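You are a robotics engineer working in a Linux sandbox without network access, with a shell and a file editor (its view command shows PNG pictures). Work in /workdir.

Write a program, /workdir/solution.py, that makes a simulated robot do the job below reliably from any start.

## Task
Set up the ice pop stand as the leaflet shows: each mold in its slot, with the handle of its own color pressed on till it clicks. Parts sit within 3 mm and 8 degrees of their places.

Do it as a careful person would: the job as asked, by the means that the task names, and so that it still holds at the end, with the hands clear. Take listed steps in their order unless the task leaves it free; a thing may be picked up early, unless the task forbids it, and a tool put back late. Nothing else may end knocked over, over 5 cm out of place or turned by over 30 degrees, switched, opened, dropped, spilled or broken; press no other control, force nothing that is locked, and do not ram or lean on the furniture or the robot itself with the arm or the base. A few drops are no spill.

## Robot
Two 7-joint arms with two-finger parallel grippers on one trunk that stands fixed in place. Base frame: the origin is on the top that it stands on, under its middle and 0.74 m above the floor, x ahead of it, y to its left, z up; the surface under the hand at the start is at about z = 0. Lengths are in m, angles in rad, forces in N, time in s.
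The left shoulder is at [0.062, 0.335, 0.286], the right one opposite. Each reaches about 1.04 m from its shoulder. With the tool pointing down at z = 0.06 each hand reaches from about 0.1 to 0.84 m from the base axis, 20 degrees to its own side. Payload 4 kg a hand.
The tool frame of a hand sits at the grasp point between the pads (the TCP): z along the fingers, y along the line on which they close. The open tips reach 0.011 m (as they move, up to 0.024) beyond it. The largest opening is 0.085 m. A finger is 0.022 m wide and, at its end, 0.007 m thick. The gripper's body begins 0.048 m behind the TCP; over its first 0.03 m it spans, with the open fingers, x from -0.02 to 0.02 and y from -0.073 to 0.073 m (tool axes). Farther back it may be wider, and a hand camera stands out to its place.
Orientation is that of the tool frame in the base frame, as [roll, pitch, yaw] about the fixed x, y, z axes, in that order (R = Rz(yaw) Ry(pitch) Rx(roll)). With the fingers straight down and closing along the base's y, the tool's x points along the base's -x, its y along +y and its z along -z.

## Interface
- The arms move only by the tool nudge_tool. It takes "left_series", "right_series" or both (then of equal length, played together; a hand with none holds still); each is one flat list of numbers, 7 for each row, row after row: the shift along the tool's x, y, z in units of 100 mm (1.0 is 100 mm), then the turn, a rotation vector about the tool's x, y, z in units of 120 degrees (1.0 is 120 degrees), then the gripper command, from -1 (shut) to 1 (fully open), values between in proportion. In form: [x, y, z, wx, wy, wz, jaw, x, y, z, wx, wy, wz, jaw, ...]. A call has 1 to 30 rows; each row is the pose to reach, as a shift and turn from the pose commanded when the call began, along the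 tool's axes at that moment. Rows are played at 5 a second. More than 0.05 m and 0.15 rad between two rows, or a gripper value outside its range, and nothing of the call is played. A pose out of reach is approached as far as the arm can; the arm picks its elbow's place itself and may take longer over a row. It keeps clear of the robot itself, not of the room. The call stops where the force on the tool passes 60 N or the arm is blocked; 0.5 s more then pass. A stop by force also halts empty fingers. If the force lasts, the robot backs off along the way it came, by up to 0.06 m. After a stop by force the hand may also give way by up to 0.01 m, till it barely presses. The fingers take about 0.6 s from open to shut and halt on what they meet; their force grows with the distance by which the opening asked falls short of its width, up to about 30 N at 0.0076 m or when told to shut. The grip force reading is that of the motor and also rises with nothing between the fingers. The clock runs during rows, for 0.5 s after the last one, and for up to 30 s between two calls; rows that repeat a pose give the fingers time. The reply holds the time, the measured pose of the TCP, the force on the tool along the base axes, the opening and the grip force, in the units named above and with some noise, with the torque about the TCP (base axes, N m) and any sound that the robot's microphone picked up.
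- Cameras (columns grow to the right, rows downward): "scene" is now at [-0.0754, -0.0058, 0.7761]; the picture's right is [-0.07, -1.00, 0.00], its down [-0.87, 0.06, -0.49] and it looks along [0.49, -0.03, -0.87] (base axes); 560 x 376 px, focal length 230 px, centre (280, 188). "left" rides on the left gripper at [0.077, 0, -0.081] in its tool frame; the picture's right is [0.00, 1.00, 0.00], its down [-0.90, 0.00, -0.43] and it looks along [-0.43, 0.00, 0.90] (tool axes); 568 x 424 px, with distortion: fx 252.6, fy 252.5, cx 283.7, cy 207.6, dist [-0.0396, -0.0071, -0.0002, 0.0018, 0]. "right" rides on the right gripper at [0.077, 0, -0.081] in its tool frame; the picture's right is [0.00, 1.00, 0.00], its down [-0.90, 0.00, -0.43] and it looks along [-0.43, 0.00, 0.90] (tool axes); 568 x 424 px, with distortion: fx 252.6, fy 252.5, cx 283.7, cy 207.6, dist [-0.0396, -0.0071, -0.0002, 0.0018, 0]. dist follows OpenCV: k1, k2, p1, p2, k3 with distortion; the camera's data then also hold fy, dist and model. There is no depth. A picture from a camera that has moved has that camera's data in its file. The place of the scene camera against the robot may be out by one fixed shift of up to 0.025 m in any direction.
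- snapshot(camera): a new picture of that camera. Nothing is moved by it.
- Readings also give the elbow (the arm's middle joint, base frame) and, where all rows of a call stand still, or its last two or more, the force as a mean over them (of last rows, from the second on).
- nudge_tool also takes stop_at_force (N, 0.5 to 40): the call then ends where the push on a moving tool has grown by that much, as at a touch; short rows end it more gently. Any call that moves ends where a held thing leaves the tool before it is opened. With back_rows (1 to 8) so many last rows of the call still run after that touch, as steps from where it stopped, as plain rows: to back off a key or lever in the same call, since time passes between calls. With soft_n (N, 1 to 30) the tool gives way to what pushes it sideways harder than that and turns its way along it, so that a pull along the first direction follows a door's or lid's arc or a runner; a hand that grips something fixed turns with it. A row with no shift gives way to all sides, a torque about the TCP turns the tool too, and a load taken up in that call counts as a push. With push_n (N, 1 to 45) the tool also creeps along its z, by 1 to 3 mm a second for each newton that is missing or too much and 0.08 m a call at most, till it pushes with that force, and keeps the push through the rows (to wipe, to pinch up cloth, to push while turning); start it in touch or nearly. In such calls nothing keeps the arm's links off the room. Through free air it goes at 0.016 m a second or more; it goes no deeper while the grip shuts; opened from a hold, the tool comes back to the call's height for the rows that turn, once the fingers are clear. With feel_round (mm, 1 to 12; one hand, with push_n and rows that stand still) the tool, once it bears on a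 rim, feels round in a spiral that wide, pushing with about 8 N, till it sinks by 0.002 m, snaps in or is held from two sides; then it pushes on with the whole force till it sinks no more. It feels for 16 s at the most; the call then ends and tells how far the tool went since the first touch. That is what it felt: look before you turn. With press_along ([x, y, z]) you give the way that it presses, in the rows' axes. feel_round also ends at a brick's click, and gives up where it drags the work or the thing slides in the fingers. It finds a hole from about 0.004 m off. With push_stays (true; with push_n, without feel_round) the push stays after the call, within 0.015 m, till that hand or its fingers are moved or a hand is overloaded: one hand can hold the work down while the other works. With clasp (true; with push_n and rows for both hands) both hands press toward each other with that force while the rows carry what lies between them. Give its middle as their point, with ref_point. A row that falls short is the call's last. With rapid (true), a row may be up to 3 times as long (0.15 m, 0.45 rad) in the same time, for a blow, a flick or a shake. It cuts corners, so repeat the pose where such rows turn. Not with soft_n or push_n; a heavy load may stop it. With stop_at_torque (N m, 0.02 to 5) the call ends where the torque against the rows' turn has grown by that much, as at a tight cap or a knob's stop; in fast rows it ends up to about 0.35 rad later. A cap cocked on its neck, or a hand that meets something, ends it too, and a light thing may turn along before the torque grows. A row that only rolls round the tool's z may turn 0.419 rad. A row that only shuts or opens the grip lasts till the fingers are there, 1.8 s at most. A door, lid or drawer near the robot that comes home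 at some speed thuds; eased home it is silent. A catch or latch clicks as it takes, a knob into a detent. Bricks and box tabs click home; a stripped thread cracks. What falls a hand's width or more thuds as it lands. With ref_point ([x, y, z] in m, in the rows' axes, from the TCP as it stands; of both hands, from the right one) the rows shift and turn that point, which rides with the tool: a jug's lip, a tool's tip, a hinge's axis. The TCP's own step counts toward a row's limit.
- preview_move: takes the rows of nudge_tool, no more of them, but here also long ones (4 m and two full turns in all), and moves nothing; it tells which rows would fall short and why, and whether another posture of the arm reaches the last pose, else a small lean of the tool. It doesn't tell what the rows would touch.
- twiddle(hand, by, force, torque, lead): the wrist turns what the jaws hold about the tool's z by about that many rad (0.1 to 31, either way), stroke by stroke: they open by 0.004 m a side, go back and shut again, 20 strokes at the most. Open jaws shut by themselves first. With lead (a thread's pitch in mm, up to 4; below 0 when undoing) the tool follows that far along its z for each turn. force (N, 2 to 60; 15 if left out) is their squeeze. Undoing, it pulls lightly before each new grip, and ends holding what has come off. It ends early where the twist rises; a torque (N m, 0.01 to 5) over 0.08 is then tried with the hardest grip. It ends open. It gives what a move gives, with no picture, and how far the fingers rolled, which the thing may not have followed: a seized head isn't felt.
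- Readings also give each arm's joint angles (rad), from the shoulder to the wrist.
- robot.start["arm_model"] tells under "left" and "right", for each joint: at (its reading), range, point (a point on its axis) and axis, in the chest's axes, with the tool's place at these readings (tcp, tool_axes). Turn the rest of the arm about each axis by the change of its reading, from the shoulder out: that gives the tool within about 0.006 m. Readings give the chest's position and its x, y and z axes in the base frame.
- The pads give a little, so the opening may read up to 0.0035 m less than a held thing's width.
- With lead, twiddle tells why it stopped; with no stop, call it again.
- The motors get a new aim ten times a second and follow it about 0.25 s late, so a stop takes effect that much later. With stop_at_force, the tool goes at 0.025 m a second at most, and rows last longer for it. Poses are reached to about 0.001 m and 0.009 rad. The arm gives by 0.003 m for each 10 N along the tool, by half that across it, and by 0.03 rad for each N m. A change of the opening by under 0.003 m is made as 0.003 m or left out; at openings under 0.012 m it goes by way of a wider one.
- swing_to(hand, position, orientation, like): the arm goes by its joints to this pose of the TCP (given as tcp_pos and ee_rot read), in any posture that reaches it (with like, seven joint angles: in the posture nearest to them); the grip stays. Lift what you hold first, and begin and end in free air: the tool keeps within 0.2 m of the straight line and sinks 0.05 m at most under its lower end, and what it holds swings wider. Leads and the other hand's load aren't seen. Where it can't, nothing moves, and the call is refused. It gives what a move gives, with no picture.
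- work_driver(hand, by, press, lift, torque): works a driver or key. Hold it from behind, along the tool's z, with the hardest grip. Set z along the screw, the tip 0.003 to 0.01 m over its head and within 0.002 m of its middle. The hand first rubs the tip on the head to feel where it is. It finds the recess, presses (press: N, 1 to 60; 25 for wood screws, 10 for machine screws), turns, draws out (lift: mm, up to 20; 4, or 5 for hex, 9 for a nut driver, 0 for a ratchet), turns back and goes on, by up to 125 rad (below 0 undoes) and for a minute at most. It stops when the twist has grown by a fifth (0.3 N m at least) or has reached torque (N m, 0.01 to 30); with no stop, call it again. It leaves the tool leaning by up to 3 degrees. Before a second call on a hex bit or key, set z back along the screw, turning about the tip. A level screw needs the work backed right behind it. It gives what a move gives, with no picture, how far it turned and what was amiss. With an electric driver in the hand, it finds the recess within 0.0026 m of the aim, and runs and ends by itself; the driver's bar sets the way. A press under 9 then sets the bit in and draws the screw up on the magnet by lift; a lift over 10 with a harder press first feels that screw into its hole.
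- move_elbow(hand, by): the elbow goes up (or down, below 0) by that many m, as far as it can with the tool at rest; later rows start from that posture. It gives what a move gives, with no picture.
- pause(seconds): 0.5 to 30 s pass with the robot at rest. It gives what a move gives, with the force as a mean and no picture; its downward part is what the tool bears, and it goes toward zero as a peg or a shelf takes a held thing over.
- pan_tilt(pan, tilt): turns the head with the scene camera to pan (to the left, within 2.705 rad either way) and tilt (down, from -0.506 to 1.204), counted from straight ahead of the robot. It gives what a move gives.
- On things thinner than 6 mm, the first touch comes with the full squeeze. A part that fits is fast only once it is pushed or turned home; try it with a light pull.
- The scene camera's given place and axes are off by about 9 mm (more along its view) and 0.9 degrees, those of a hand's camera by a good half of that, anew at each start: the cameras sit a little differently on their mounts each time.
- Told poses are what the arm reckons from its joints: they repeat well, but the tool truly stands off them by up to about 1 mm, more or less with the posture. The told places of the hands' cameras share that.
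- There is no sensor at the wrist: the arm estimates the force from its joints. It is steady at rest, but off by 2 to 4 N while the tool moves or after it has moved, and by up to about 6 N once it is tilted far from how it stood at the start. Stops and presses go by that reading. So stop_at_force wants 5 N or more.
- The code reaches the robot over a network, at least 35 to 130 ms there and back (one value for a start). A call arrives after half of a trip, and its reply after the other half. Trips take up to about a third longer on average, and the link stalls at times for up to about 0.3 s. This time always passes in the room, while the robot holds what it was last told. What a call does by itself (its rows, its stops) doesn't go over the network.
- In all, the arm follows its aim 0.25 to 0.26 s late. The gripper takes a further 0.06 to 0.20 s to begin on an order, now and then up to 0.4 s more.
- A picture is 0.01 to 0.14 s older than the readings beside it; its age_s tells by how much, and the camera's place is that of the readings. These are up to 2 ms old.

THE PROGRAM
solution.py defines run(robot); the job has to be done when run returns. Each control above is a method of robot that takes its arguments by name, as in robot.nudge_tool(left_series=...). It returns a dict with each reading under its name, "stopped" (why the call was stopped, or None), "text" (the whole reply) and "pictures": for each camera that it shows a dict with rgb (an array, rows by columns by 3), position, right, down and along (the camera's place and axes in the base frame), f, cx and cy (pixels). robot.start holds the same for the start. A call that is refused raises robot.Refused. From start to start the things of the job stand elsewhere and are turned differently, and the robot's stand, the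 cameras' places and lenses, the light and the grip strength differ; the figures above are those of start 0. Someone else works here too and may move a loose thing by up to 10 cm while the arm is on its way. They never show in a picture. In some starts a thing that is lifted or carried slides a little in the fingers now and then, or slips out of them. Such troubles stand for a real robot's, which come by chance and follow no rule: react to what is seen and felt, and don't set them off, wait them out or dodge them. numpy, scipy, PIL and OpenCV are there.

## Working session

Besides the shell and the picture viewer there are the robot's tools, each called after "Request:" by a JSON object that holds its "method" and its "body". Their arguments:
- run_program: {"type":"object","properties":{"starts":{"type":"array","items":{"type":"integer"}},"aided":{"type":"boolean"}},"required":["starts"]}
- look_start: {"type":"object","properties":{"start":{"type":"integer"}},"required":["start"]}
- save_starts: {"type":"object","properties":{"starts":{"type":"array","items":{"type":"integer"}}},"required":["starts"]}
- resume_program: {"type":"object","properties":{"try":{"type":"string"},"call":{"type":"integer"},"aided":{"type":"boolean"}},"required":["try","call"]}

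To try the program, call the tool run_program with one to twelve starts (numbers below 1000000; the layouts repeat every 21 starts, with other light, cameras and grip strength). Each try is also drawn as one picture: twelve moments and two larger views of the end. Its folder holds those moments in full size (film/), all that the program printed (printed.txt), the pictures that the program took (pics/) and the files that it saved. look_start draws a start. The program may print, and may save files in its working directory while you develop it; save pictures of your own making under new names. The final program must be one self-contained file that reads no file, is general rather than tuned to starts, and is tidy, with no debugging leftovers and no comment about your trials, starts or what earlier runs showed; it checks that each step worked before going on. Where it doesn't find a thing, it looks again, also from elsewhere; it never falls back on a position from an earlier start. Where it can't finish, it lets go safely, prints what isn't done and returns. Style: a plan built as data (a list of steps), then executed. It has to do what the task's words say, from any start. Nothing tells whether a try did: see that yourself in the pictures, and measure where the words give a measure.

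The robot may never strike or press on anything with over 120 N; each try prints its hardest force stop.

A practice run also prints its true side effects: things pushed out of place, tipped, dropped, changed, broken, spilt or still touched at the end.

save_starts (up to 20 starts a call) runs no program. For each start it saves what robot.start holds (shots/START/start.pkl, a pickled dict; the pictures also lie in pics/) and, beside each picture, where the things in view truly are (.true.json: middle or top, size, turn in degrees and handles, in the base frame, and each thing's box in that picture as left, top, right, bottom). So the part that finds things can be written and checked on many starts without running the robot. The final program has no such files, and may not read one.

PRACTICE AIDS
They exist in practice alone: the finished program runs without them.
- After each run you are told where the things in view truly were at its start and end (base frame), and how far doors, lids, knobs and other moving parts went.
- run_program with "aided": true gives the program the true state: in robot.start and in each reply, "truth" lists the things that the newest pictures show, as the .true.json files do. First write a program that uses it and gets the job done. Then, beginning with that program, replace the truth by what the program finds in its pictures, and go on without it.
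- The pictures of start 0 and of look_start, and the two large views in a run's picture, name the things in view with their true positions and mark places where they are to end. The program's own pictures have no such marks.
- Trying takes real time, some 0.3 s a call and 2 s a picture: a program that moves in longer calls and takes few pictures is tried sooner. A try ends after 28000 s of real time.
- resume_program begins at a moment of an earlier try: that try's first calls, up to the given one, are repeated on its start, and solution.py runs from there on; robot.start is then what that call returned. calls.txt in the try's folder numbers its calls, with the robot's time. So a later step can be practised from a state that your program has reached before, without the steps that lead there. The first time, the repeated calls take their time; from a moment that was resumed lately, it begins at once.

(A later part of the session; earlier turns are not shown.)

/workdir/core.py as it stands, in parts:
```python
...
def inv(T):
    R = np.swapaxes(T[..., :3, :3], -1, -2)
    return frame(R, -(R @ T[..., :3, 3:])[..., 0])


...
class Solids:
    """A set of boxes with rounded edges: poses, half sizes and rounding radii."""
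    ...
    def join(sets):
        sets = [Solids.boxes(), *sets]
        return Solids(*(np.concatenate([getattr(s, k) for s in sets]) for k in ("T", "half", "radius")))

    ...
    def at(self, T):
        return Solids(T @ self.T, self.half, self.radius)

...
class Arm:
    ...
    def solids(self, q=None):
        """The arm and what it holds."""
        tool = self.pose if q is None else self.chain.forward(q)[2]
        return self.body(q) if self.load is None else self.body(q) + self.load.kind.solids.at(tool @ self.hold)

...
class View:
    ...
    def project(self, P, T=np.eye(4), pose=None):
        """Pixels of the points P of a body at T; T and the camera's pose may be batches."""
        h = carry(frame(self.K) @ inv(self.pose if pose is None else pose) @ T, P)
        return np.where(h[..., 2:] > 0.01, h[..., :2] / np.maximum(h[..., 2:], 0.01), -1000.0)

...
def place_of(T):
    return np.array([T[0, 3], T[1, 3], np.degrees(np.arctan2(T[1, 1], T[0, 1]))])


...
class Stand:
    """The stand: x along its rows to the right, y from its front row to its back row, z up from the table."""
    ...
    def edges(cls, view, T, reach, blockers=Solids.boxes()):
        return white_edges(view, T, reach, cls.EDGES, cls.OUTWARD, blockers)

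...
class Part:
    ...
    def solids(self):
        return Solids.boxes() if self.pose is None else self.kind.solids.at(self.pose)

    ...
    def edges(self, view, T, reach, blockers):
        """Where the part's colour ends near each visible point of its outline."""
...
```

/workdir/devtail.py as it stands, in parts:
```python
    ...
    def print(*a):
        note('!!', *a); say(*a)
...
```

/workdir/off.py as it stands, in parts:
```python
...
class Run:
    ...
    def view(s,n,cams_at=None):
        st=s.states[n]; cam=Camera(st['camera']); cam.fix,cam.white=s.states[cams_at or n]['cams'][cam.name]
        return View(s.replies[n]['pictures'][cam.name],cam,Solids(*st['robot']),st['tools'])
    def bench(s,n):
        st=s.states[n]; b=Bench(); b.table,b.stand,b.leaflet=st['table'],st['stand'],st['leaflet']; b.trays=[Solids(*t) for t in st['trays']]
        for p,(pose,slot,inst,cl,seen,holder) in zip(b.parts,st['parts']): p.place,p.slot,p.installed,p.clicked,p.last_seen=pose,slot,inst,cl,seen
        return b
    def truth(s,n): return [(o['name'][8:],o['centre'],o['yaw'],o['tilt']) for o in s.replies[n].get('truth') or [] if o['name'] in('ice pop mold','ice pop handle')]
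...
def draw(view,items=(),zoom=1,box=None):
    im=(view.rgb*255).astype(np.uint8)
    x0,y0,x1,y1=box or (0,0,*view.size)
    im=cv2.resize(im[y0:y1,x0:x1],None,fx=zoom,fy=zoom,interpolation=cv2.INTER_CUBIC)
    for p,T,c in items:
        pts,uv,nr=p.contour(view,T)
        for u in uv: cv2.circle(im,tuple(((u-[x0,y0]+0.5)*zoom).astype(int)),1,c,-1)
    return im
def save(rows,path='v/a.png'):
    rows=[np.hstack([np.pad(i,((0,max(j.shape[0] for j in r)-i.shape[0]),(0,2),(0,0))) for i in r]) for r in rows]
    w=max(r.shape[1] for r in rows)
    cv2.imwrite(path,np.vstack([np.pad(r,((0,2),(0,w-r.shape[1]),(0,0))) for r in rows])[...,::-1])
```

View /workdir/v/a.png

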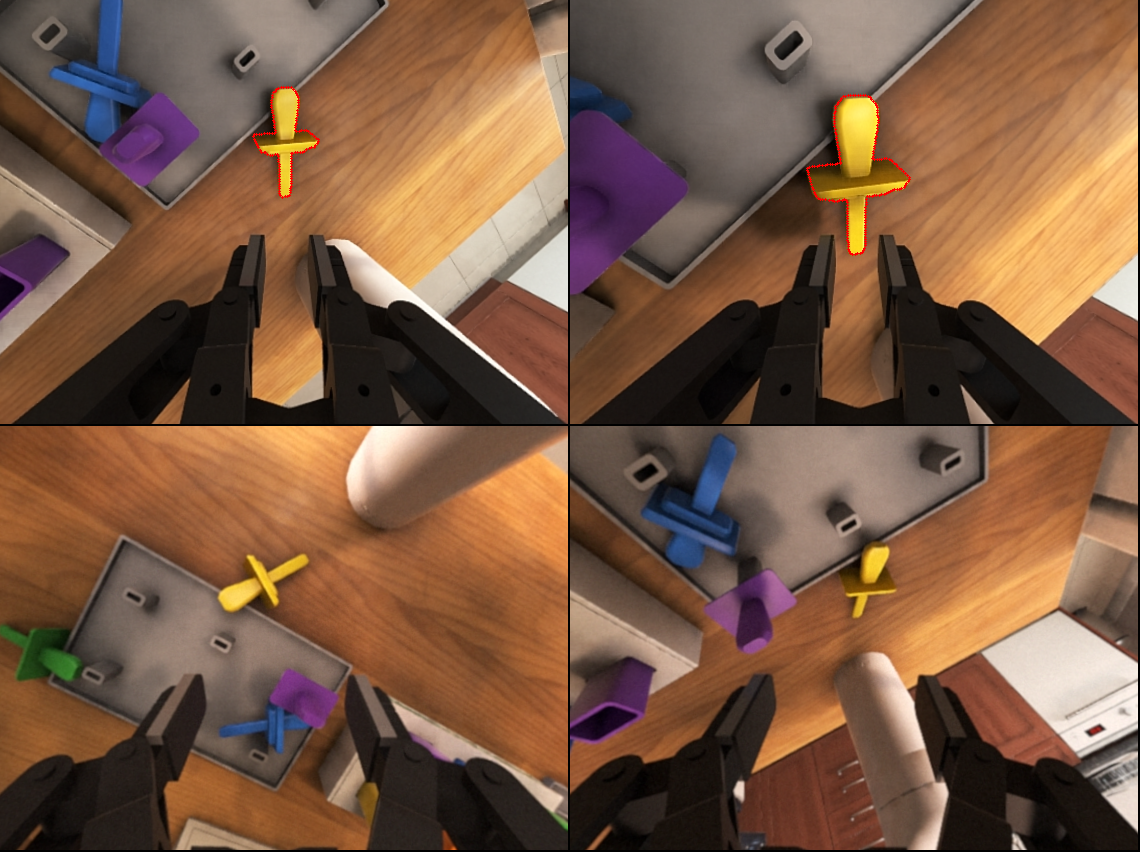

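```bash
cd /workdir && grep -n "!!" runs/017_start25/notes.txt | cut -c1-200; awk '/no part of this step/{c++} {a[NR]=$0} END{}' runs/017_start25/notes.txt; n=$(grep -n "slipped" runs/017_start25/notes.txt | head -1 | cut -d: -f1); sed -n "$((n-6)),$((n+45))p" runs/017_start25/notes.txt | cut -c1-200
```

```text
55:[79 17] !! put the back row's molds in: the orange mold may have slid in the fingers
76:[114 20] !! put the back row's molds in: the red mold may have slid in the fingers
79:[125 21] !! put the back row's molds in: the red mold may have slid in the fingers
129:[217 27] !! check the molds: the red mold is not in its seat
135:[231 29] !! check the molds: the orange mold is not in its seat
141:[244 32] !! check the molds: the orange mold is not in its seat
273:[463 57] !! press the front row's handles on: the blue handle may have slid in the fingers
293:[499 61] !! press the front row's handles on: the green handle slipped out of the hand
296:[509 64] !! press the front row's handles on: no part of this step can be picked up
299:[518 67] !! press the front row's handles on: no part of this step can be picked up
302:[525 71] !! press the front row's handles on: no part of this step can be picked up
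305:[533 74] !! press the front row's handles on: no part of this step can be picked up
[490 60]   target green handle [ 0.6  0.3 -0.8  0.2 -0.9  0.2] 0.88 [133]
[492 60]   target green handle [ 0.   0.2 -0.4  0.  -0.7  0.1] 0.88 [130 194]
[494 60]   down None [ 0.1  0.1  0.5  0.   0.1 -0.1]
[495 60]   shut 12.1 12.0 30.1 [2.1 1.  2.6]
[498 60]   hold green handle [-0.3  0.4  0.3  0.1 -0.   0.1] [169] [167] [192] 0.1 12.1
[498 60] hand over at [ 264.7 -339.1  190.6] [-0.2  0.6 -0.7] [-0.5 -0.7 -0.6] 0.0
[499 61] !! press the front row's handles on: the green handle slipped out of the hand
[501 61] looking at [ 421.8 -601.7   25. ] right 0.12 ['green handle']
[509 62] search green handle [ 420.9 -615.1   14.7] [0.9 0.2 0.3] 0.93 [106 119  90]
[509 64] !! press the front row's handles on: no part of this step can be picked up
[510 64] looking at [ 420.9 -615.1    0. ] right 0.2 ['green handle']
[518 65] search green handle [ 420.9 -614.8   15. ] [0.9 0.2 0.3] 0.9 [ 98 114 107]
[518 67] !! press the front row's handles on: no part of this step can be picked up
[519 68] looking at [ 420.9 -614.8    0. ] right 0.2 ['green handle']
[525 69] search green handle [ 420.8 -614.9   14.9] [0.9 0.2 0.3] 0.92 [103 105 125]
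[525 71] !! press the front row's handles on: no part of this step can be picked up
[526 71] looking at [ 420.8 -614.9    0. ] right 0.2 ['green handle']
[533 72] search green handle [ 420.9 -614.9   14.9] [0.9 0.2 0.3] 0.91 [105 109  98]
[533 74] !! press the front row's handles on: no part of this step can be picked up
[534 74] looking at [ 420.9 -614.9    0. ] right 0.2 ['green handle']
[540 76] search green handle [ 420.8 -615.    14.7] [0.9 0.2 0.3] 0.94 [110 117  96]
[540 78] pick green handle right 14.8 width 12 17 at [  5.2  19.3 -13.5] tool z [-0.  -0.3 -1. ] [ 420.8 -615.    14.7]
[544 78]   target green handle [ 0.5 -0.  -0.2  0.1  0.2  0. ] 0.91 [123]
[546 78]   target green handle [ 0.1  0.2 -0.1  0.7 -0.1  0.4] 0.94 [125 103]
[548 78]   down None [-0.6 -0.2 -0.5  0.1  0.1 -0.1]
[549 78]   shut 12.4 12.0 30.1 [-0.9 -1.3  0. ]
[552 78]   hold green handle [-0.7  0.4 -0.2 -0.1 -0.   0.4] [37] [36] [37] 0.9 12.4
[552 79] hand over at [ 253.7 -274.4  169.7] [-0.2  0.6 -0.8] [ 0.  -0.5 -0.8] 0.0
[561 79]   measured green handle [-0.2 -1.8  0.5 -7.5 -2.8 -0.6] 0.7 [48 90] 12.4
[564 80]   measured green handle [ 0.3 -0.3 -0.5 -2.7  4.  -0.8] 0.72 [ 61 106] 12.4
[566 80]   down None [-0.2  0.2 -0.6  0.  -0.  -0.2]
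[567 80]   shut 9.9 10.6 29.9 [-3.5  0.3 -0.5]
[571 81]   measured green handle [-0.3  0.7 -0.4 -0.4  0.8  0.5] 0.65 [97 62] 9.9
[574 81]   hold green handle [-0.1 -0.6  0.4 -0.1 -0.  -0.2] [50] [50] [50] 0.6 9.9
[574 81]   stand [ 0.7  0.2  0.   0.  -0.   0.1] 0.8 [39]
[575 81]   seated green mold [-0.   0.2  0.  -0.2  0.2 -0.2] 0.74 [32]
[577 81]   hold green handle [ 0.1 -0.6  0.4 -0.1 -0.  -0. ] [45] [47] [47] 0.9 9.9
[577 81]   stand [-0.  -0.3  0.   0.  -0.  -0. ] 0.78 [36]
[580 81]   hold green handle [ 0.  -0.9  0.7 -0.2 -0.1 -0.3] [43] [42] [43] 1.0 9.9
[580 81]   stand [ 0.1  0.6  0.   0.  -0.  -0.1] 0.74 [29]
[582 81]   seat stopped in row 5 ( [ 0.6 -1.5  2.  -0.1 -0.  -0.2] [ 0.7 -0.5  2.3]
[583 81]   press 22 stopped in row 8 ( [ 0.4 -1.7  0.7 -0.6 -0.  -0.3] [-0.1 -2.8  2.3] 1
[586 81]   seated green handle [ 0.8  0.4 -0.1 -1.2  0.1  0.4] 0.87 [68]
[592 82]   stand [-0.4 -0.7 -0.   0.  -0.   0.2] 0.94 [ 30 108  86]
[592 82]   seated red handle [-0.  -0.1  1.2  0.1  1.1  0.4] 0.95 [35 64 97]
[592 82]   seated orange handle [ 0.4  1.2  1.6  0.6 -0.1 -0.1] 0.93 [79 53 67]
[592 82]   seated yellow handle [ 0.7  0.6  2.3  0.2 -0.6  0.6] 0.94 [79 49 65]
[592 83]   seated green handle [ 0.9  0.5  1.7 -0.5  0.1  0.3] 0.88 [34 69 62]
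[592 83]   seated blue handle [ 1.4  0.8  1.3 -0.6 -0.6 -0.5] 0.94 [79 53 45]
[592 83]   seated purple handle [ 0.2  0.3  1.9  0.1  0.3 -0.1] 0.85 [79 56 47]
```

```bash
cd /workdir && for r in 25 14 33; do echo == $r; grep -B2 -A3 "not in its seat\|did not click" runs/017_start$r/notes.txt | cut -c1-170; done
```

```text
== 25
[217 27]   stand [ 0.6  0.7  0.  -0.  -0.   0.5] 0.73 [112  90 136]
[217 27]   seated red mold [ 1.3  0.6 -2.9  0.3  0.2 -0.7] 0.68 [29 24 54]
[217 27] !! check the molds: the red mold is not in its seat
[218 27] looking at [347.8 -40.8   0. ] right 0.2 ['red mold']
[225 28] search red mold [345.9 -42.1  49.4] [ 0. -0.  1.] 0.91 [73 53 46]
[231 29]   stand [-1.  -0.7 -0.  -0.   0.  -0.7] 0.89 [129  89  99]
[231 29]   seated red mold [ 0.4 -1.3  0.3 -2.  -0.6  1.7] 0.87 [44 48 39]
[231 29]   seated orange mold [-0.3  0.6 -4.   0.5  2.3  1.3] 0.74 [44 49 45]
[231 29] !! check the molds: the orange mold is not in its seat
[232 29] looking at [ 346. -114.    0.] right 0.2 ['orange mold']
[238 31] search orange mold [ 346.7 -114.3   49.5] [-0. -0.  1.] 0.66 [11 54 64]
[244 31]   stand [-0.1 -0.1 -0.  -0.   0.  -0. ] 0.91 [123  84 117]
[244 32]   seated red mold [ 0.4 -0.9  0.5 -1.2 -0.5  0.9] 0.91 [56 48 37]
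[244 32]   seated orange mold [ 0.6  0.8 -4.5 -1.3  0.7  1.3] 0.71 [39 49 49]
[244 32] !! check the molds: the orange mold is not in its seat
[245 32] looking at [ 346.8 -113.8    0. ] right 0.2 ['orange mold']
[251 33] search orange mold [ 347.  -114.3   49.5] [-0.  0.  1.] 0.91 [75 53 46]
[258 34]   stand [ 0.3  0.6 -0.  -0.  -0.   0.6] 0.78 [135  85 103]
== 14
[203 30]   seated yellow mold [ 2.1  0.1 -2.4  0.  -0.3 -0.5] 0.59 [56 57 54]
[203 30]   seated green mold [ 1.1  0.1 -2.8  0.9  1.1 -0.2] 0.73 [36 49 37]
[203 30] !! check the molds: the green mold is not in its seat
[204 30] looking at [285.3 -40.9   0. ] right 0.2 ['green mold']
[211 31] search green mold [283.8 -41.7  49.9] [ 0. -0.  1.] 0.9 [72 48 49]
[217 32]   stand [ 0.2 -0.5 -0.   0.   0.   0.7] 0.87 [109  93 115]
== 33
[366 54]   press 30 stopped in row 12  [ 0.9 -1.7  4.6 -0.  -0.1  0.2] [-0.4  0.4  1.5] 0
[367 54]   press 38 stopped in row 15  [ 1.2 -2.3  4.3 -0.3 -0.1  0.3] [-0.7  1.7  3. ] 0
[367 54] !! press the front row's handles on: the purple handle did not click
[376 55]   measured purple handle [ 0.1 -0.1 -0.2  1.   0.7  1.3] 0.72 [57 77 69] 10.1
[376 55]   seated purple mold [ 2.   6.9 -0.9 -2.8 -1.1  0. ] 0.65 [52 45 41]
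[376 55] !! press the front row's handles on: the purple mold is not in its seat
[382 56]   measured purple handle [-0.  -0.2 -0.2  0.2 -0.2  0.4] 0.74 [62 66 77] 10.1
[382 56] lay aside purple handle [ 144.5 -158.2   47.2]
[393 56] looking at [ 284.5 -187.2    0. ] right 0.2 ['purple mold', 'purple handle']
--
[469 65]   measured purple handle [ 1.1 -0.5 -1.3  0.8  0.7  0.8] 0.77 [53 83 63] 10.1
[469 65]   seated purple mold [-2.4  2.9  2.5  4.5  2.1 -1.3] 0.8 [47 40 31]
[469 65] !! press the front row's handles on: the purple mold is not in its seat
[475 66]   measured purple handle [ 0.3  0.2 -0.7 -0.6  0.2 -0.5] 0.79 [67 94 43] 10.1
[475 66] lay aside purple handle [143.9 -78.2  46.2]
[483 66] looking at [ 281.3 -189.5    0. ] right 0.2 ['purple mold', 'purple handle']
```

```bash
cd /workdir && awk -F'[][ ]' '$2>=335 && $2<=560' runs/017_start33/notes.txt | cut -c1-190; python - <<'E'
from off import *
r=Run('017_start33',560)
for n in (355,360,363,376,400,460,469,490):
    m=[k for k in r.states if k>=n][0]
    print(m,[t for t in r.truth(m) if abs(t[1][0]-0.283)<0.02 and abs(t[1][1]+0.187)<0.02])
E
```

```text
[341 51]   measured purple handle [-1.   2.   1.2  0.7 -0.8 -1.4] 0.85 [37 84] 12.1
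[344 52]   measured purple handle [-0.4  0.3  0.1 -0.  -0.4 -0.4] 0.85 [37 94] 12.1
[346 52]   down None [ 0.1  0.8  0.4  0.1 -0.   0.1]
[347 52]   shut 10.1 10.6 36.3 [-1.2  0.9 -1. ]
[351 52]   measured purple handle [-0.4 -0.3  1.2  0.1  0.5  0.1] 0.86 [73 65] 10.1
[356 54]   hold purple handle [ 0.1  0.7 -0.4  0.   0.   0.3] [45] [42] [48] 1.1 10.1
[356 54]   stand [-0.1 -3.9 -0.   0.  -0.   0.3] 0.67 [60]
[357 54]   seated purple mold [ 0.3  0.2  0.1 -0.4 -0.   0.2] 0.67 [35]
[359 54]   hold purple handle [-0.   0.7 -0.4  0.   0.   0.3] [40] [43] [42] 1.8 10.1
[359 54]   stand [ 0.2 -2.4 -0.   0.   0.  -0.2] 0.62 [56]
[362 54]   hold purple handle [ 0.   0.3 -0.2  0.   0.   0.1] [39] [37] [42] 0.5 10.1
[362 54]   stand [ 0.1 -2.1 -0.   0.   0.  -0.1] 0.54 [53]
[364 54]   seat stopped in row 5 ( [ 0.6 -1.   4.5 -0.4  0.2 -0.2] [ 0.3 -0.8  0.6]
[365 54]   press 22 stopped in row 10  [ 1.4 -1.   4.4 -0.4  0.   0.3] [ 0.7 -0.2  0.8] 0
[366 54]   press 30 stopped in row 12  [ 0.9 -1.7  4.6 -0.  -0.1  0.2] [-0.4  0.4  1.5] 0
[367 54]   press 38 stopped in row 15  [ 1.2 -2.3  4.3 -0.3 -0.1  0.3] [-0.7  1.7  3. ] 0
[367 54] !! press the front row's handles on: the purple handle did not click
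[376 55]   measured purple handle [ 0.1 -0.1 -0.2  1.   0.7  1.3] 0.72 [57 77 69] 10.1
[376 55]   seated purple mold [ 2.   6.9 -0.9 -2.8 -1.1  0. ] 0.65 [52 45 41]
[376 55] !! press the front row's handles on: the purple mold is not in its seat
[382 56]   measured purple handle [-0.  -0.2 -0.2  0.2 -0.2  0.4] 0.74 [62 66 77] 10.1
[382 56] lay aside purple handle [ 144.5 -158.2   47.2]
[393 56] looking at [ 284.5 -187.2    0. ] right 0.2 ['purple mold', 'purple handle']
[402 58] search purple handle [ 146.  -170.6   20.2] [ 0.5  0.8 -0.3] 0.92 [111 130  56]
[402 58] search purple mold [ 284.9 -186.3   50.2] [-0.  0.  1.] 0.88 [65 61 54]
[402 58] pick purple mold right 1.7 width 26 36 at [ 0.  -0.  42.6] tool z [ 0. -0. -1.] [ 284.9 -186.3   50.2]
[406 58]   target purple mold [-0.4  0.3  0.4 -0.4 -0.3  0.1] 0.76 [86]
[406 58]   around blue handle [-0.7  0.1  0.2 -0.6  0.2  0.1] 0.9 [99]
[406 58]   around purple handle [-0.2  0.1 -0.  -0.5 -0.   0.3] 0.9 [136]
[408 59]   target purple mold [-0.3 -0.2 -0.4  0.1  0.2 -0. ] 0.81 [86 97]
[408 59]   around blue handle [-0.2  0.   0.4 -0.3  0.2 -0.1] 0.93 [98 87]
[408 59]   around purple handle [-0.1 -0.   0.1 -0.2 -0.2  0. ] 0.93 [135 157]
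[410 59]   down None [-0.4  0.4  0.3  0.2  0.1 -0. ]
[411 59]   shut 25.6 26.0 17.1 [0.  0.1 1.8]
[414 59]   hold purple mold [ 0.2  0.5 -0.   0.5 -0.1  0.2] [78] [82] [82] 0.1 25.6
[416 59]   hold purple mold [ 0.4  0.9 -0.1  0.6 -0.1  0.3] [69] [81] [82] 0.3 25.6
[416 59]   stand [ 0.4  3.1 -0.  -0.   0.   0.3] 0.73 [60]
[419 59]   hold purple mold [ 0.4  0.5 -0.3  0.5  0.1  0.1] [78] [76] [83] 0.6 25.6
[419 59]   stand [ 0.6 -1.3  0.   0.   0.  -0.2] 0.59 [71]
[421 59]   seat stopped in row 11  [-0.   0.3  3.4  0.2 -0.3  0. ] [-0.8  0.4  1.4]
[424 59]   seated purple mold [-0.2  0.4  0.6 -0.2 -0.4  0.6] 0.78 [59]
[424 61] pick purple handle left 5.7 width 54 64 at [-0.   8.1  5.2] tool z [-0.1 -0.2 -1. ] [ 145.7 -170.6   20.4]
[429 61]   target purple handle [-0.7  0.4  0.4  0.4 -0.7  0.3] 0.89 [127]
[431 61]   target purple handle [-0.2 -0.1 -0.5 -0.2  0.  -0.2] 0.9 [127 183]
[433 61]   down None [ 0.2 -0.2 -0.1  0.1 -0.   0.1]
[434 61]   shut 54.0 54.0 36.8 [-0.2  0.  -0.5]
[437 61]   hold purple handle [ 0.1  1.  -0.1 -0.3 -0.2 -0. ] [162] [165] [180] 0.3 54.0
[437 62] hand over at [ 339.7 -302.5  186.6] [ 0.6 -0.6 -0.5] [ 0.1  0.7 -0.7] 0.0
[445 63]   measured purple handle [ 0.6  0.5  1.6  0.2  0.1 -0.4] 0.81 [197  51] 54.0
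[448 64]   measured purple handle [-0.4 -0.1  0.4  0.1  0.4  0. ] 0.8 [186  63] 54.0
[450 64]   down None [ 0.3  0.3 -0.7 -0.2  0.  -0.3]
[451 64]   shut 10.1 10.6 37.4 [ 1.4 -2.7  1.2]
[455 64]   measured purple handle [ 0.2  1.2 -0.1  0.7 -0.4  1.3] 0.82 [103  64] 10.1
[462 65]   hold purple handle [ 0.7 -1.  -0.2 -0.2 -0.  -0.4] [35] [49] [55] 3.0 10.1
[462 65] !! press the front row's handles on: the purple handle may have slid in the fingers
[469 65]   measured purple handle [ 1.1 -0.5 -1.3  0.8  0.7  0.8] 0.77 [53 83 63] 10.1
[469 65]   seated purple mold [-2.4  2.9  2.5  4.5  2.1 -1.3] 0.8 [47 40 31]
[469 65] !! press the front row's handles on: the purple mold is not in its seat
[475 66]   measured purple handle [ 0.3  0.2 -0.7 -0.6  0.2 -0.5] 0.79 [67 94 43] 10.1
[475 66] lay aside purple handle [143.9 -78.2  46.2]
[483 66] looking at [ 281.3 -189.5    0. ] right 0.2 ['purple mold', 'purple handle']
[489 68] search purple handle [ 87.7 -73.4  19.5] [-0.4  0.9 -0.3] 0.94 [93 88 54]
[489 68] search purple mold [ 283.4 -188.2   51.8] [ 0.  -0.1  1. ] 0.88 [46 51 65]
[489 68] pick purple mold right 1.3 width 26 36 at [-3.9 -0.  41.8] tool z [ 0.  -0.3 -1. ] [ 283.4 -188.2   51.8]
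[492 68]   target purple mold [-0.2  0.2  0.2 -0.4 -0.2 -0.5] 0.89 [81]
[492 68]   around blue handle [-0.2 -0.1  0.2 -1.6  0.  -0.8] 0.91 [131]
[494 69]   target purple mold [-0.1 -0.1 -0.1 -0.1  0.1  0.1] 0.95 [81 97]
[494 69]   around blue handle [-0.1  0.2  0.3 -0.4 -0.1 -0. ] 0.92 [134 147]
[496 69]   down None [-0.6 -0.2 -0.   0.3 -0.2 -0.1]
[497 69]   shut 25.6 26.0 17.9 [ 0.   0.6 -0.9]
[500 69]   hold purple mold [-0.1  0.6 -0.1  0.3 -0.1  0.2] [63] [63] [67] 0.1 25.6
[502 69]   hold purple mold [-0.4  0.5 -0.2  0.3 -0.1  0.2] [58] [63] [66] 0.2 25.6
[502 69]   stand [-0.9  7.  -0.  -0.  -0.  -0.2] 0.81 [47]
[505 69]   hold purple mold [-0.2  0.3 -0.5  0.3  0.   0.2] [63] [63] [67] 0.2 25.6
[505 69]   stand [-0.2  0.3  0.  -0.   0.   0.2] 0.8 [40]
[507 69]   seat stopped in row 11  [ 0.4 -0.   1.5 -0.2 -0.1  0.2] [-1.   0.5  1.2]
[510 69]   seated purple mold [ 0.1  0.3  0.3  0.   0.2 -0. ] 0.74 [60]
[510 70] pick purple handle left 6.0 width 54 64 at [0.  7.  1.9] tool z [-0.1  0.2 -1. ] [ 87.7 -73.4  19.5]
[515 70]   target purple handle [-0.9 -0.6  0.4  0.2 -0.4 -0.2] 0.88 [102]
[517 70]   target purple handle [ 0.1 -0.4  0.7 -0.2 -0.1  0.2] 0.92 [102 139]
[519 70]   down None [ 0.   0.1 -0.   0.1  0.2 -0. ]
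[520 70]   shut 54.0 54.0 36.4 [ 0.5  0.5 -0.6]
[523 70]   hold purple handle [ 0.1  0.9  0.4 -0.1 -0.1  0. ] [95] [96] [105] 0.7 54.0
[523 71] hand over at [ 373.2 -249.2  179. ] [ 0.  -0.9 -0.5] [ 0.1  0.8 -0.5] 0.0
[531 72]   measured purple handle [-2.9 -0.3  3.1 -0.4 -1.1 -0.5] 0.72 [111  63] 54.0
[534 72]   measured purple handle [ 0.2 -0.2 -0.5  0.3  0.1  0.2] 0.72 [109  65] 54.0
[536 72]   down None [-0.3  0.7 -0.   0.1  0.4 -0.1]
[537 72]   shut 10.1 10.6 36.5 [ 2.6 -0.4  1. ]
[541 72]   measured purple handle [-0.3  0.   0.8  0.2 -0.5  1.5] 0.77 [107  70] 10.1
[546 73]   hold purple handle [ 0.5 -0.5 -0.1  0.1  0.  -0.4] [49] [50] [57] 1.0 10.1
[546 73]   stand [ 0.3 -0.4  0.   0.  -0.  -0.1] 0.8 [40]
[547 73]   seated purple mold [ 0.2  0.2  0.1 -0.1 -0.2 -0.1] 0.73 [34]
[549 73]   hold purple handle [ 0.5 -0.6  0.4  0.  -0.  -0.3] [55] [54] [57] 0.8 10.1
[549 73]   stand [ 0.2  0.   0.  -0.  -0.  -0. ] 0.8 [40]
[552 73]   hold purple handle [ 0.2 -0.4  0.4  0.  -0.  -0.2] [47] [48] [51] 0.8 10.1
[552 73]   stand [ 0.2 -0.5  0.  -0.  -0.  -0. ] 0.76 [32]
[554 73]   seat stopped in row 5 ( [ 0.8 -0.2  2.3  0.  -0.3 -0.2] [-1.  -0.4  2.6]
[555 73]   press 22 stopped in row 7 ( [ 0.7 -0.1  1.  -0.4  0.   0.3] [ 1.4 -0.2  3.4] 1
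[558 73]   seated purple handle [ 1.   0.1 -0.   0.9  0.1  0.7] 0.87 [65]
[558 74] pick blue handle right 6.2 width 12 22 at [ -0.   13.9 -21.5] tool z [-0.  -0.2 -1. ] [ 338.8 -317.1   24.8]
356 [('mold', [0.284, -0.186, 0.049], -90.0, 0), ('handle', [0.283, -0.186, 0.183], -90.0, 1)]
362 [('mold', [0.284, -0.186, 0.049], -90.0, 0), ('handle', [0.284, -0.192, 0.103], -90.0, 1)]
372 [('mold', [0.285, -0.185, 0.049], -90.0, 0), ('handle', [0.283, -0.186, 0.182], -90.0, 1)]
376 [('mold', [0.285, -0.185, 0.049], -90.0, 0), ('handle', [0.283, -0.186, 0.183], -90.0, 1)]
402 [('mold', [0.285, -0.185, 0.049], -90.0, 0)]
462 [('mold', [0.283, -0.187, 0.051], -90.0, 9), ('handle', [0.282, -0.19, 0.182], 91.0, 1)]
469 [('mold', [0.283, -0.187, 0.051], -90.0, 9), ('handle', [0.282, -0.191, 0.182], 91.0, 1)]
492 [('mold', [0.283, -0.187, 0.051], -90.0, 9)]
```

```bash
cd /workdir && cat src/i_parts.py; cat t31.py; cat t30.py
```

```text
class Part:
    """One mold or handle: where it is believed to be, and how to see it."""

    # How far a pose may be from its estimate: anywhere, where it was last seen, standing upright there,
    # anywhere between the pads, slid along them, or unmoved between them.
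    FREE = np.array([0.01, 0.01, 0.01, 0.2, 0.2, 0.2])
    KNOWN = np.array([0.001, 0.001, 0.001, 0.03, 0.03, 0.03])
    UPRIGHT = np.array([0.002, 0.002, 0.0002, 0.001, 0.001, 0.03])
    HELD = np.array([0.004, 0.001, 0.004, 0.04, 0.12, 0.04])
    SLID = np.array([0.004, 0.0005, 0.004, 0.009, 0.03, 0.009])
    FAST = np.array([0.0005, 0.0005, 0.0005, 0.009, 0.005, 0.009])

    def __init__(self, kind, colour):
        self.kind, self.colour, self.name = kind, colour, f"{colour} {kind.name}"
        self.place = self.last_seen = self.holder = self.twin = self.slot = None
        self.installed = self.clicked = False
        self.doubts, self.picks, self.alarms = np.zeros(len(kind.grasps)), Counter(), 0

    @property
    def pose(self):
        return self.place if self.holder is None else self.holder.pose @ self.holder.hold

    def lose(self):
        if self.pose is not None:
            self.last_seen = self.pose[:3, 3] * [1, 1, 0]
        if self.holder is not None:
            self.holder.load = None
        self.place, self.holder, self.installed = None, None, False

    def doubt(self, grasp):
        """Makes this grasp and those like it less attractive."""
        distance, angle = apart(self.kind.grasps, self.kind.grasps[grasp])
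        self.doubts += 2.5 * ((distance < 0.012) & (angle < 20))

    def solids(self):
        return Solids.boxes() if self.pose is None else self.kind.solids.at(self.pose)

    def contour(self, view, T):
        """Points of the part that lie on its outline in the view, their pixels and outward normals."""
        rings = []
        for hull in self.kind.hulls:
            uv = view.project(hull, T)
            order = cv2.convexHull(uv.astype(np.float32), returnPoints=False)[:, 0]
            if len(order) < 3 or np.abs(uv).max() >= 1000:
                return np.zeros((0, 3)), np.zeros((0, 2)), np.zeros((0, 2))
            order = np.r_[order, order[0]]
            sides = np.diff(uv[order], axis=0)
            rings.append((hull[order], uv[order[:-1]], unit(sides)[:, ::-1] * [1, -1], np.linalg.norm(sides, axis=1)))
        outline = []
        for k, (corners, _, normals, lengths) in enumerate(rings):
            run = np.r_[0, np.cumsum(lengths)]
            at = np.arange(1, run[-1], max(2.5, run[-1] / 120))
            points = np.stack([np.interp(at, run, c) for c in corners.T], 1)
            uv, normals = view.project(points, T), normals[np.searchsorted(run, at) - 1]
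            clear = np.ones(len(at), bool)
            for _, starts, outward, _ in rings[:k] + rings[k + 1:]:
                for probe in (uv, uv + 3 * normals):
                    clear &= (probe @ outward.T - (starts * outward).sum(1)).max(1) > 0
            outline.append((points[clear], uv[clear], normals[clear]))
        return (np.vstack(column) for column in zip(*outline))

    def edges(self, view, T, reach, blockers):
        """Where the part's colour ends near each visible point of its outline."""
        points, uv, normals = self.contour(view, T)
        P = carry(T, points)
        depth = np.linalg.norm(P - view.eye, axis=1, keepdims=True)
        shown = view.shows(P, blockers) & view.shows(view.eye + depth * view.rays(uv - 2 * normals), blockers)
        shown &= ~self.twin.solids().hide(view.eye, view.eye + view.rays(uv + 3 * normals), MM)
        points, uv, normals = points[shown], uv[shown], normals[shown]
        offsets = np.arange(-reach - 3.5, reach + 3.6, 0.5)
        paint, rgb = (view.scan(image, uv, normals, offsets) for image in (view.paint[self.colour], view.rgb))
        offsets, rows = offsets[3:-3], np.arange(len(uv))
        slope = rgb[:, 2:-4] - rgb[:, 4:-2]
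        fall = paint[:, :-6] - paint[:, 6:]
        best = (fall + np.minimum(np.linalg.norm(slope, axis=2), 0.2) - 0.3 * np.abs(offsets) / reach).argmax(1)
        contrast = np.maximum((slope * unit(rgb[rows, best + 1] - rgb[rows, best + 6])[:, None]).sum(2), 0)
        offset = offsets[best]
        for _ in range(2):
            weight = contrast ** 2 * np.exp(-(offsets - offset[:, None]) ** 2 / 2.5) + 1e-12
            offset = weight @ offsets / weight.sum(1)
        found = (fall[rows, best] > 0.3) & (reach > 2 or self.fills(view, carry(T, points * [0.6, 0.6, 0.95]), blockers))
        return Marks(view, points, normals, uv + offset[:, None] * normals, found)

    def fills(self, view, inner, blockers):
        """Whether the part's colour reaches these inner points, and is not just the blend at another thing's border."""
        painted = view.pick(view.paint[self.colour], view.project(inner))[view.shows(inner, blockers)] > 0.4
        return len(painted) < 4 or painted.mean() > 0.35

    def fit(self, start, views, blockers, spread=FREE, reaches=(8, 5, 3, 2), holder=None):
        return Fit(start, views, partial(self.edges, blockers=blockers), spread, reaches, holder)

    def traces(self, views):
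        """Masks of the part's colour, and a function that tells how far poses stick out of them."""
        masks, fields = [], []
        for view in views:
            mask = view.paint[self.colour] > 0.5
            spots = np.argwhere(mask)
            twin = self.twin.solids().hide(view.eye, view.eye + view.rays(spots[:, ::-1]), MM)
            mask[tuple(spots[twin].T)] = False
            unknown = view.veil | (np.max(list(view.paint.values()), 0) > 0.5)
            mask = cv2.morphologyEx((mask & ~view.veil).astype(np.uint8), cv2.MORPH_OPEN, np.ones((2, 2)))
            mask = cv2.morphologyEx(mask, cv2.MORPH_CLOSE, np.ones((3, 3)))
            field = 1 - 1 / (1 + cv2.distanceTransform(1 - mask, cv2.DIST_L2, 3) / 4)
            field[unknown] = np.minimum(field[unknown], 0.5)
            field[[0, -1]] = field[:, [0, -1]] = 0.5
            masks.append(mask)
            fields.append(field)

        def misfit(T, points=self.kind.cloud):
            return np.mean([view.pick(field, view.project(points, T)).mean(-1) for view, field in zip(views, fields)], 0)

        return masks, misfit

    @staticmethod
    def blobs(view, mask, area):
        """The downward rays through the mask's blobs of at least that area (pixels), and the blobs' areas."""
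        _, _, stats, middles = cv2.connectedComponentsWithStats(mask)
        rays, areas = view.rays(middles[1:]), stats[1:, cv2.CC_STAT_AREA]
        keep = (areas > area) & (rays[:, 2] < -0.15)
        return rays[keep], areas[keep]

    def glimpses(self, view):
        """Spots on the table at which the view shows the part's colour, each with how much of it (m^2)."""
        rays, areas = self.blobs(view, self.traces([view])[0][0], 15)
        ranges = (0.025 - view.eye[2]) / rays[:, 2]
        return zip(view.eye + rays * ranges[:, None], areas * (ranges / view.K[0, 0]) ** 2)

    def search(self, views, blockers, allowed, likely):
        """The best fit in the pose `likely`, or anywhere in the views where `allowed(points)` holds."""
        masks, misfit = self.traces(views)
        rays = [self.blobs(view, mask, 60)[0] for view, mask in zip(views, masks)]
        spots = np.vstack([view.eye + r * (height - view.eye[2]) / r[:, 2:] for view, r in zip(views, rays)
                           for height in np.arange(0.015, 0.15, 0.012)])
        spots = spots[allowed(spots)]
        spots = spots[np.argsort(misfit(shift(spots), 0.006 * grid([-1, 1], [-1, 1], [-1, 1])))]
        fits = [self.fit(likely, views, blockers, 2 * self.KNOWN)]
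        while len(spots) and len(fits) < 12 and not any(fit.support > 0.75 for fit in fits):
            fits += [self.fit(T, views, blockers) for T in self.guesses(spots[0], misfit)]
            spots = spots[np.linalg.norm(spots - spots[0], axis=1) > 0.04]
        return max(fits, key=lambda fit: fit.merit * (1.2 if fit is fits[0] else 1))

    def fit_held(self, views, blockers):
        """The part's pose in the hand, sought more widely if it is not where it was."""
        arm = self.holder
        fits = [self.fit(arm.hold, views, blockers, self.HELD, holder=arm)]
        if fits[0].support < 0.7:
            x, z, angle = grid([-0.012, 0, 0.012], [-0.012, 0, 0.012], np.arange(-45, 46, 15)).T
            pads = shift(0.012 * Z)
            holds = np.concatenate([shift(np.c_[x, 0 * x, z]) @ pads @ spin(Y, angle) @ inv(pads) @ arm.hold,
                                    inv(self.kind.grasps[np.abs(self.kind.widths - arm.gap - 0.002) < 0.004])])
            misfit = self.traces(views[-1:])[1](views[-1].tools[arm.name] @ holds)
            fits += [self.fit(T, views, blockers, self.HELD, (14, 10, 6, 3, 2), arm) for T in holds[np.argsort(misfit)[:10]]]
        return max(fits, key=lambda fit: fit.merit * (1.1 if fit is fits[0] else 1))

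    def guesses(self, spot, misfit):
        """Three unlike poses near the spot that keep the part inside its colour, by a random search."""
        yaw, tilt, roll = grid(np.arange(0, 360, 20), [0, 0, 75, 90, 108, 180], [0, 0, 90]).T
        poses = nudged(shift(spot) @ spin(Z, yaw) @ spin(X, tilt) @ spin(Z, roll), RANDOM.normal(size=(len(yaw), 6)) * 0.005)
        for size, count in ((1, 160), (1, 80), (0.8, 50), (0.6, 30), (0.5, 20), (0.4, 14), (0.3, 10), (0.2, 10), (0.15, 3)):
            steps = RANDOM.normal(size=(max(500 // len(poses), 3), len(poses), 6)) * size * [.012, .012, .012, .15, .15, .2]
            steps[0] = 0
            tries = nudged(poses, steps)
            tries[..., 2, 3] -= np.minimum(carry(tries, self.kind.cloud)[..., 2].min(-1), 0)
            costs = misfit(tries)
            poses, costs = tries[costs.argmin(0), np.arange(len(poses))], costs.min(0)
            poses = poses[np.argsort(costs)]
            alike = (poses[:, :3, 2] @ poses[:, :3, 2].T > 0.95) & (np.abs(poses[:, :3, 0] @ poses[:, :3, 0].T) > 0.93)
            poses = poses[np.argsort(np.tril(alike, -1).sum(1) > (2 if count > 20 else 0), kind="stable")[:count]]
        return poses
import sys
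from off import *
def marks_img(v,p,T,blockers,reach=2,zoom=6,pad=25):
    pts,uv,nr=p.contour(v,T)
    lo=np.maximum(uv.min(0)-pad,0).astype(int); hi=np.minimum(uv.max(0)+pad,v.size).astype(int)
    box=(lo[0],lo[1],hi[0],hi[1]); zoom=max(1,min(zoom,int(520/max(hi-lo))))
    im=draw(v,[],zoom,box)
    pm=cv2.resize(np.dstack([(v.paint[p.colour]*255).astype(np.uint8)]*3)[box[1]:box[3],box[0]:box[2]],None,fx=zoom,fy=zoom,interpolation=cv2.INTER_NEAREST)
    keep={}
    class M(Marks):
        def __init__(s,view,points,normals,pixels,found): keep['all']=(points,pixels,found); super().__init__(view,points,normals,pixels,found)
    old=core.Marks; core.Marks=M; m=p.edges(v,T,reach,blockers); core.Marks=old
    P,px,f=keep['all']
    for img in (im,pm):
        for u,w,ok in zip(v.project(P,T),px,f):
            cv2.circle(img,tuple(((u-lo+0.5)*zoom).astype(int)),2,(0,255,255) if ok else (255,0,255),-1)
            if ok: cv2.circle(img,tuple(((w-lo+0.5)*zoom).astype(int)),1,(0,0,255),-1)
    return [im,pm]
if __name__=='__main__':
    r=Run(sys.argv[1],int(sys.argv[2])+2); n=int(sys.argv[2]); name=sys.argv[3]
    v=r.view(n); b=r.bench(n); p=part(b,name)
    T=b.seat(p) if len(sys.argv)<5 else p.pose
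    f=p.fit(T,[v],b.things(p),Part.KNOWN); print(f.support,f.hits,f.sought,difference(T,f.pose)*U)
    save([marks_img(v,p,T,b.things(p))+marks_img(v,p,f.pose,b.things(p))])
import sys
from off import *
r=Run(sys.argv[1],int(sys.argv[3])+2); name=sys.argv[4]
rows=[]
for n in r.shots(int(sys.argv[2]),int(sys.argv[3])):
    v=r.view(n); b=r.bench(n); p=part(b,name)
    print(n,v.camera.name,v.camera.white*100,[t for t in r.truth(n) if p.pose is not None and np.linalg.norm(np.array(t[1])-p.pose[:3,3])<0.05])
    T=p.pose
    im=draw(v,[(p,T,(0,255,255))] if T is not None else [])
    pm=np.dstack([(v.paint[p.colour]*255).astype(np.uint8)]*3)
    rows.append([im,pm])
save(rows[:4])
```

```bash
cd /workdir && cat src/f_stand.py src/e_view.py
```

```text
# ---------------------------------------------------------------- the stand

class Stand:
    """The stand: x along its rows to the right, y from its front row to its back row, z up from the table."""

    TOP = 0.048
    SLOTS = np.array([(x, y, 0) for y in (31, -31) for x in (-72, 0, 72)]) * MM
    BODY = Solids.boxes(*((-117, 117, a, b, 0, 48) for a, b in ((-60, -43), (-19, 19), (43, 60))),
                        *((a, b, -60, 60, 0, 48) for a, b in ((-117, -94), (-50, -22), (22, 50), (94, 117))))
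    RIM, HOLE = outline(117, 60, 48, 5), outline(21.65, 11.95, 48, 4)
    EDGES = np.vstack([RIM[0], (SLOTS[:, None] + HOLE[0]).reshape(-1, 3)])
    OUTWARD = np.vstack([RIM[1], np.tile(-HOLE[1], (6, 1))])

    @classmethod
    def match(cls, view, middle, reach, patches=()):
        """A rough pose from the white top with its darker holes, and from `patches` (colour, points) on it."""
        points, outward = cls.EDGES[::6], cls.OUTWARD[::6] * 7 * MM
        pale = cv2.GaussianBlur(view.pale, (0, 0), 1.0)

        def score(T):
            inner, outer = view.project(points - outward, T), view.project(points + outward, T)
            step = (view.pick(pale, inner) - view.pick(pale, outer)) * (view.within(inner) & view.within(outer))
            painted = sum(view.pick(view.paint[colour], view.project(P, T)).mean(-1) for colour, P in patches)
            return np.clip(step, -0.2, 0.2).mean(-1) / 0.2 + painted / 6

        return best_place(score, (*middle, 0), (*reach, 36), (0.008, 0.008, 6))

    @classmethod
    def edges(cls, view, T, reach, blockers=Solids.boxes()):
        return white_edges(view, T, reach, cls.EDGES, cls.OUTWARD, blockers)

    @classmethod
    def calibrate(cls, views, middle):
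        """Finds the camera's true place on its mount, and the stand, from views of the empty stand."""
        camera = views[0].camera
        camera.fix = np.eye(4)
        loose = np.array([0.02, 0.02, 0.02, 0.05, 0.05, 0.2])
        fits = [Fit(cls.match(view, middle, (0.13, 0.13))[0], [view], cls.edges, loose, (8, 6, 4, 3, 2)) for view in views]
        start = placed(place_of(fits[-1].pose))
        marks = [fit.marks[0] for fit in fits]

        def misses(step):
            fix, T = nudged(np.eye(4), step[..., :6]), nudged(start, step[..., 6:])
            return [m.misses(T, m.view.told @ fix) for m in marks]

        step = np.zeros(12)
        for slack in (12, 4, 1.5, 0.5):
            step = solve(lambda s: np.concatenate(misses(s), -1), np.r_[[0.008] * 3, [0.015] * 3, FLAT], step, slack)
        camera.fix, T = nudged(np.eye(4), step[:6]), nudged(start, step[6:])
        agreement = [(np.abs(r) < 1.3).sum() / (m.sought + 10) for r, m in zip(misses(step), marks)]
        camera.white = cls.white(views, T)
        return T, np.array(agreement)

    @classmethod
    def white(cls, views, T):
        """The colour in which the views show its white top."""
        top = cls.EDGES - 4 * MM * cls.OUTWARD
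        return np.median(np.vstack([view.pick(view.rgb, view.project(top, T)) for view in views]), 0).clip(0.1)
# ---------------------------------------------------------------- pictures

class Camera:
    """What has been learnt about one camera: its offset from its told place, and its white."""

    def __init__(self, name):
        self.name, self.fix, self.white = name, np.eye(4), np.ones(3)


def told_pose(picture):
    axes = Rotation.from_matrix(np.c_[picture["right"], picture["down"], picture["along"]])
    return frame(axes.as_matrix(), picture["position"])


class View:
    """A picture freed of lens distortion, with the robot as it stood when it was taken."""

    def __init__(self, picture, camera, robot, tools):
        self.camera, self.robot, self.tools = camera, robot, tools
        self.K = np.array([[picture["f"], 0, picture["cx"]], [0, picture.get("fy", picture["f"]), picture["cy"]], Z])
        self.rgb = cv2.undistort(picture["rgb"], self.K, np.array(picture.get("dist", np.zeros(5)))) / np.float32(255)
        self.size = np.array(self.rgb.shape[1::-1])
        self.told = told_pose(picture)
        self.pale = cv2.GaussianBlur(self.rgb.min(2), (0, 0), 0.6)

    @property
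    def pose(self):
        return self.told @ self.camera.fix

    @property
    def eye(self):
        return self.pose[:3, 3]

    @cached_property
    def paint(self):
        return paints(self.rgb, self.camera.white)

    @cached_property
    def veil(self):
        """The pixels in which the robot hides the table."""
        uv = grid(np.arange(2, self.size[1], 5), np.arange(2, self.size[0], 5))[:, ::-1]
        rays = self.rays(uv)
        ends = self.eye + rays * np.minimum(self.eye[2] / np.maximum(-rays[:, 2:], 0.01), 1)
        coarse = self.robot.hide(self.eye, ends, MM).reshape(len(range(2, self.size[1], 5)), -1)
        return cv2.resize(coarse.astype(np.uint8), tuple(self.size), interpolation=cv2.INTER_NEAREST) > 0

    def rays(self, uv):
        return unit(np.c_[uv, np.ones(len(uv))] @ np.linalg.inv(self.K).T @ self.pose[:3, :3].T)

    def project(self, P, T=np.eye(4), pose=None):
        """Pixels of the points P of a body at T; T and the camera's pose may be batches."""
        h = carry(frame(self.K) @ inv(self.pose if pose is None else pose) @ T, P)
        return np.where(h[..., 2:] > 0.01, h[..., :2] / np.maximum(h[..., 2:], 0.01), -1000.0)

    def within(self, uv, border=3):
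        return ((uv >= border) & (uv < self.size - 1 - border)).all(-1)

    def shows(self, P, blockers=Solids.boxes()):
        """Whether the points lie in the picture with nothing in front of them."""
        return self.within(self.project(P)) & ~(self.robot + blockers).hide(self.eye, P, MM)

    def pick(self, image, uv):
        """The nearest pixels."""
        u, v = np.moveaxis(np.clip(uv + 0.5, 0, self.size - 1).astype(int), -1, 0)
        return image[v, u]

    @staticmethod
    def scan(image, uv, normals, offsets):
        """Profiles of the image through the pixels uv along the normals."""
        lines = (uv[:, None] + offsets[:, None] * normals[:, None]).astype(np.float32)
        if not len(lines):
            return np.zeros(lines.shape[:2] + image.shape[2:])
        return cv2.remap(image, lines, None, cv2.INTER_LINEAR, borderMode=cv2.BORDER_REPLICATE)


def solve(misses, spread, step, slack):
    """Robust least squares: the step, about as large as `spread` at most, that makes the misses (pixels) small."""
    size = len(spread)
    for _ in range(4):
        r = misses(step + np.vstack([np.zeros(size), 1e-6 * np.eye(size)]))
        J = (r[1:] - r[0]) / 1e-6 * spread[:, None]
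        weighted = J / (1 + (r[0] / slack) ** 2) / (2 * slack) ** 2
        step = step - spread * np.linalg.solve(weighted @ J.T + np.eye(size), weighted @ r[0] + step / spread)
    return step


class Marks:
    """Edges found in one view: points of a body, and where the picture shows them."""

    def __init__(self, view, points, normals, pixels, found):
        self.view, self.sought = view, len(found)
        self.points, self.normals, self.pixels = points[found], normals[found], pixels[found]

    def misses(self, T, pose=None):
        return ((self.view.project(self.points, T, pose) - self.pixels) * self.normals).sum(-1)


class Fit:
    """A pose fitted to the edges that `measure` finds; a held body's pose is in its holder's tool frame."""

    def __init__(self, start, views, measure, spread, reaches, holder=None):
        anchors = [np.eye(4) if holder is None else view.tools[holder.name] for view in views]

        def misses(step):
            return np.concatenate([m.misses(A @ nudged(start, step)) for m, A in zip(self.marks, anchors)], -1)

        step = np.zeros(6)
        for reach in reaches:
            self.marks = [measure(view, A @ nudged(start, step), reach) for view, A in zip(views, anchors)]
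            step = solve(misses, spread, step, max(0.5, reach / 4))
        self.pose = nudged(start, step)
        self.sought = np.array([m.sought for m in self.marks])
        self.hits = np.array([(np.abs(m.misses(A @ self.pose)) < 1.3).sum() for m, A in zip(self.marks, anchors)])
        self.support = self.hits.sum() / (self.sought.sum() + 10)
        self.merit = self.hits.sum() * self.support ** 2
        self.refuted = self.sought[-1] > 25 and self.hits[-1] < 0.3 * self.sought[-1]
        self.good = self.support > 0.5 and not self.refuted


FLAT = np.array([0.02, 0.02, 1e-5, 1e-5, 1e-5, 0.2])


def placed(places):
    """Poses on the table from (x, y, degrees); at 0 degrees a thing's x points to the robot's right."""
    places = np.asarray(places, float)
    return shift(places * [1, 1, 0]) @ spin(Z, places[..., 2] - 90)


def place_of(T):
    return np.array([T[0, 3], T[1, 3], np.degrees(np.arctan2(T[1, 1], T[0, 1]))])


def best_place(score, middle, reach, step):
    """The pose on the table with the highest score, sought from coarse to fine, and that score."""
    middle, reach, step = np.array([middle, reach, step], float)
    for _ in range(3):
        places = middle + grid(*(np.arange(-r, r + s / 2, s) for r, s in zip(reach, step)))
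        values = np.concatenate([score(placed(some)) for some in np.array_split(places, len(places) // 2000 + 1)])
        middle, reach, step = places[values.argmax()], step, step / 3
    return placed(middle), values.max()


def outline(half_x, half_y, z, spacing, corner=5):
    """Points (m) along the sides of a rectangle given in mm, and their outward normals."""
    rows = [(t, s * half_y, z, 0, s, 0) for s in (1, -1)
            for t in np.linspace(corner - half_x, half_x - corner, int(2 * half_x / spacing) + 1)]
    rows += [(s * half_x, t, z, s, 0, 0) for s in (1, -1)
             for t in np.linspace(corner - half_y, half_y - corner, int(2 * half_y / spacing) + 1)]
    rows = np.array(rows, float)
    return rows[:, :3] * MM, rows[:, 3:]


def white_edges(view, T, reach, points, outward, blockers=Solids.boxes()):
    """Where a flat white face ends near the points of its outline."""
    shown = view.shows(carry(T, points), blockers) & view.shows(carry(T, points - 3 * MM * outward), blockers)
    points, outward = points[shown], outward[shown]
    uv, rows = view.project(points, T), np.arange(len(points))
    normals = unit(view.project(points + MM * np.cross(Z, outward), T) - uv)[:, ::-1] * [-1, 1]
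    offsets = np.arange(-reach - 1, reach + 1.1, 0.25)
    profile = view.scan(view.pale, uv, normals, offsets)
    fall = profile[:, :-8] - profile[:, 8:]
    white = profile[:, :-8] > 0.75 * profile.max(1, keepdims=True)
    best = (np.minimum(fall, 0.3) * white + 0.1 * fall).argmax(1)
    peak = np.maximum(fall - 0.5 * fall[rows, best, None], 0) * (np.abs(np.arange(fall.shape[1]) - best[:, None]) < 7)
    offset = peak @ offsets[4:-4] / (peak.sum(1) + 1e-9)
    return Marks(view, points, normals, uv + offset[:, None] * normals, fall[rows, best] > 0.04)
```

```bash
cd /workdir && cat > t61.py <<'E'
import sys
from off import *
def stand_img(v,b,T,reach=6,zoom=2):
    blockers=Solids.join(p.solids().at(T@inv(b.stand)) if p.installed else p.solids() for p in b.parts)
    keep={}
    class M(Marks):
        def __init__(s,view,points,normals,pixels,found): keep['all']=(points,pixels,found); super().__init__(view,points,normals,pixels,found)
    old=core.Marks; core.Marks=M; m=Stand.edges(v,T,reach,blockers); core.Marks=old
    im=draw(v,[],zoom)
    P,px,f=keep['all']
    for u,w,ok in zip(v.project(P,T),px,f):
        cv2.circle(im,tuple(((u+0.5)*zoom).astype(int)),2,(0,255,255) if ok else (255,0,255),-1)
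        if ok: cv2.circle(im,tuple(((w+0.5)*zoom).astype(int)),2,(255,0,0),-1)
    return im
def load(name,n):
    r=Run(name,n+2); return r
def bench_at(r,n):
    b=r.bench(n)
    return b
if __name__=='__main__':
    ns=list(map(int,sys.argv[2:])); r=Run(sys.argv[1],max(ns)+2)
    ims=[]
    for n in ns:
        b=r.bench(n); print(n,place_of(b.stand)*[1e3,1e3,1],[ (o['centre'],o['yaw']) for o in r.replies[n].get('truth') or [] if 'stand' in o['name']])
        ims.append([stand_img(r.view(n),b,b.stand)])
    save(ims)
E
python t61.py 017_start33 356 359
```

```text
356 [ 313.5 -113.8   -0.2] [([0.315, -0.113, 0.024], -90.0)]
359 [ 313.3 -117.7    0.1] [([0.315, -0.113, 0.024], -90.0)]
```

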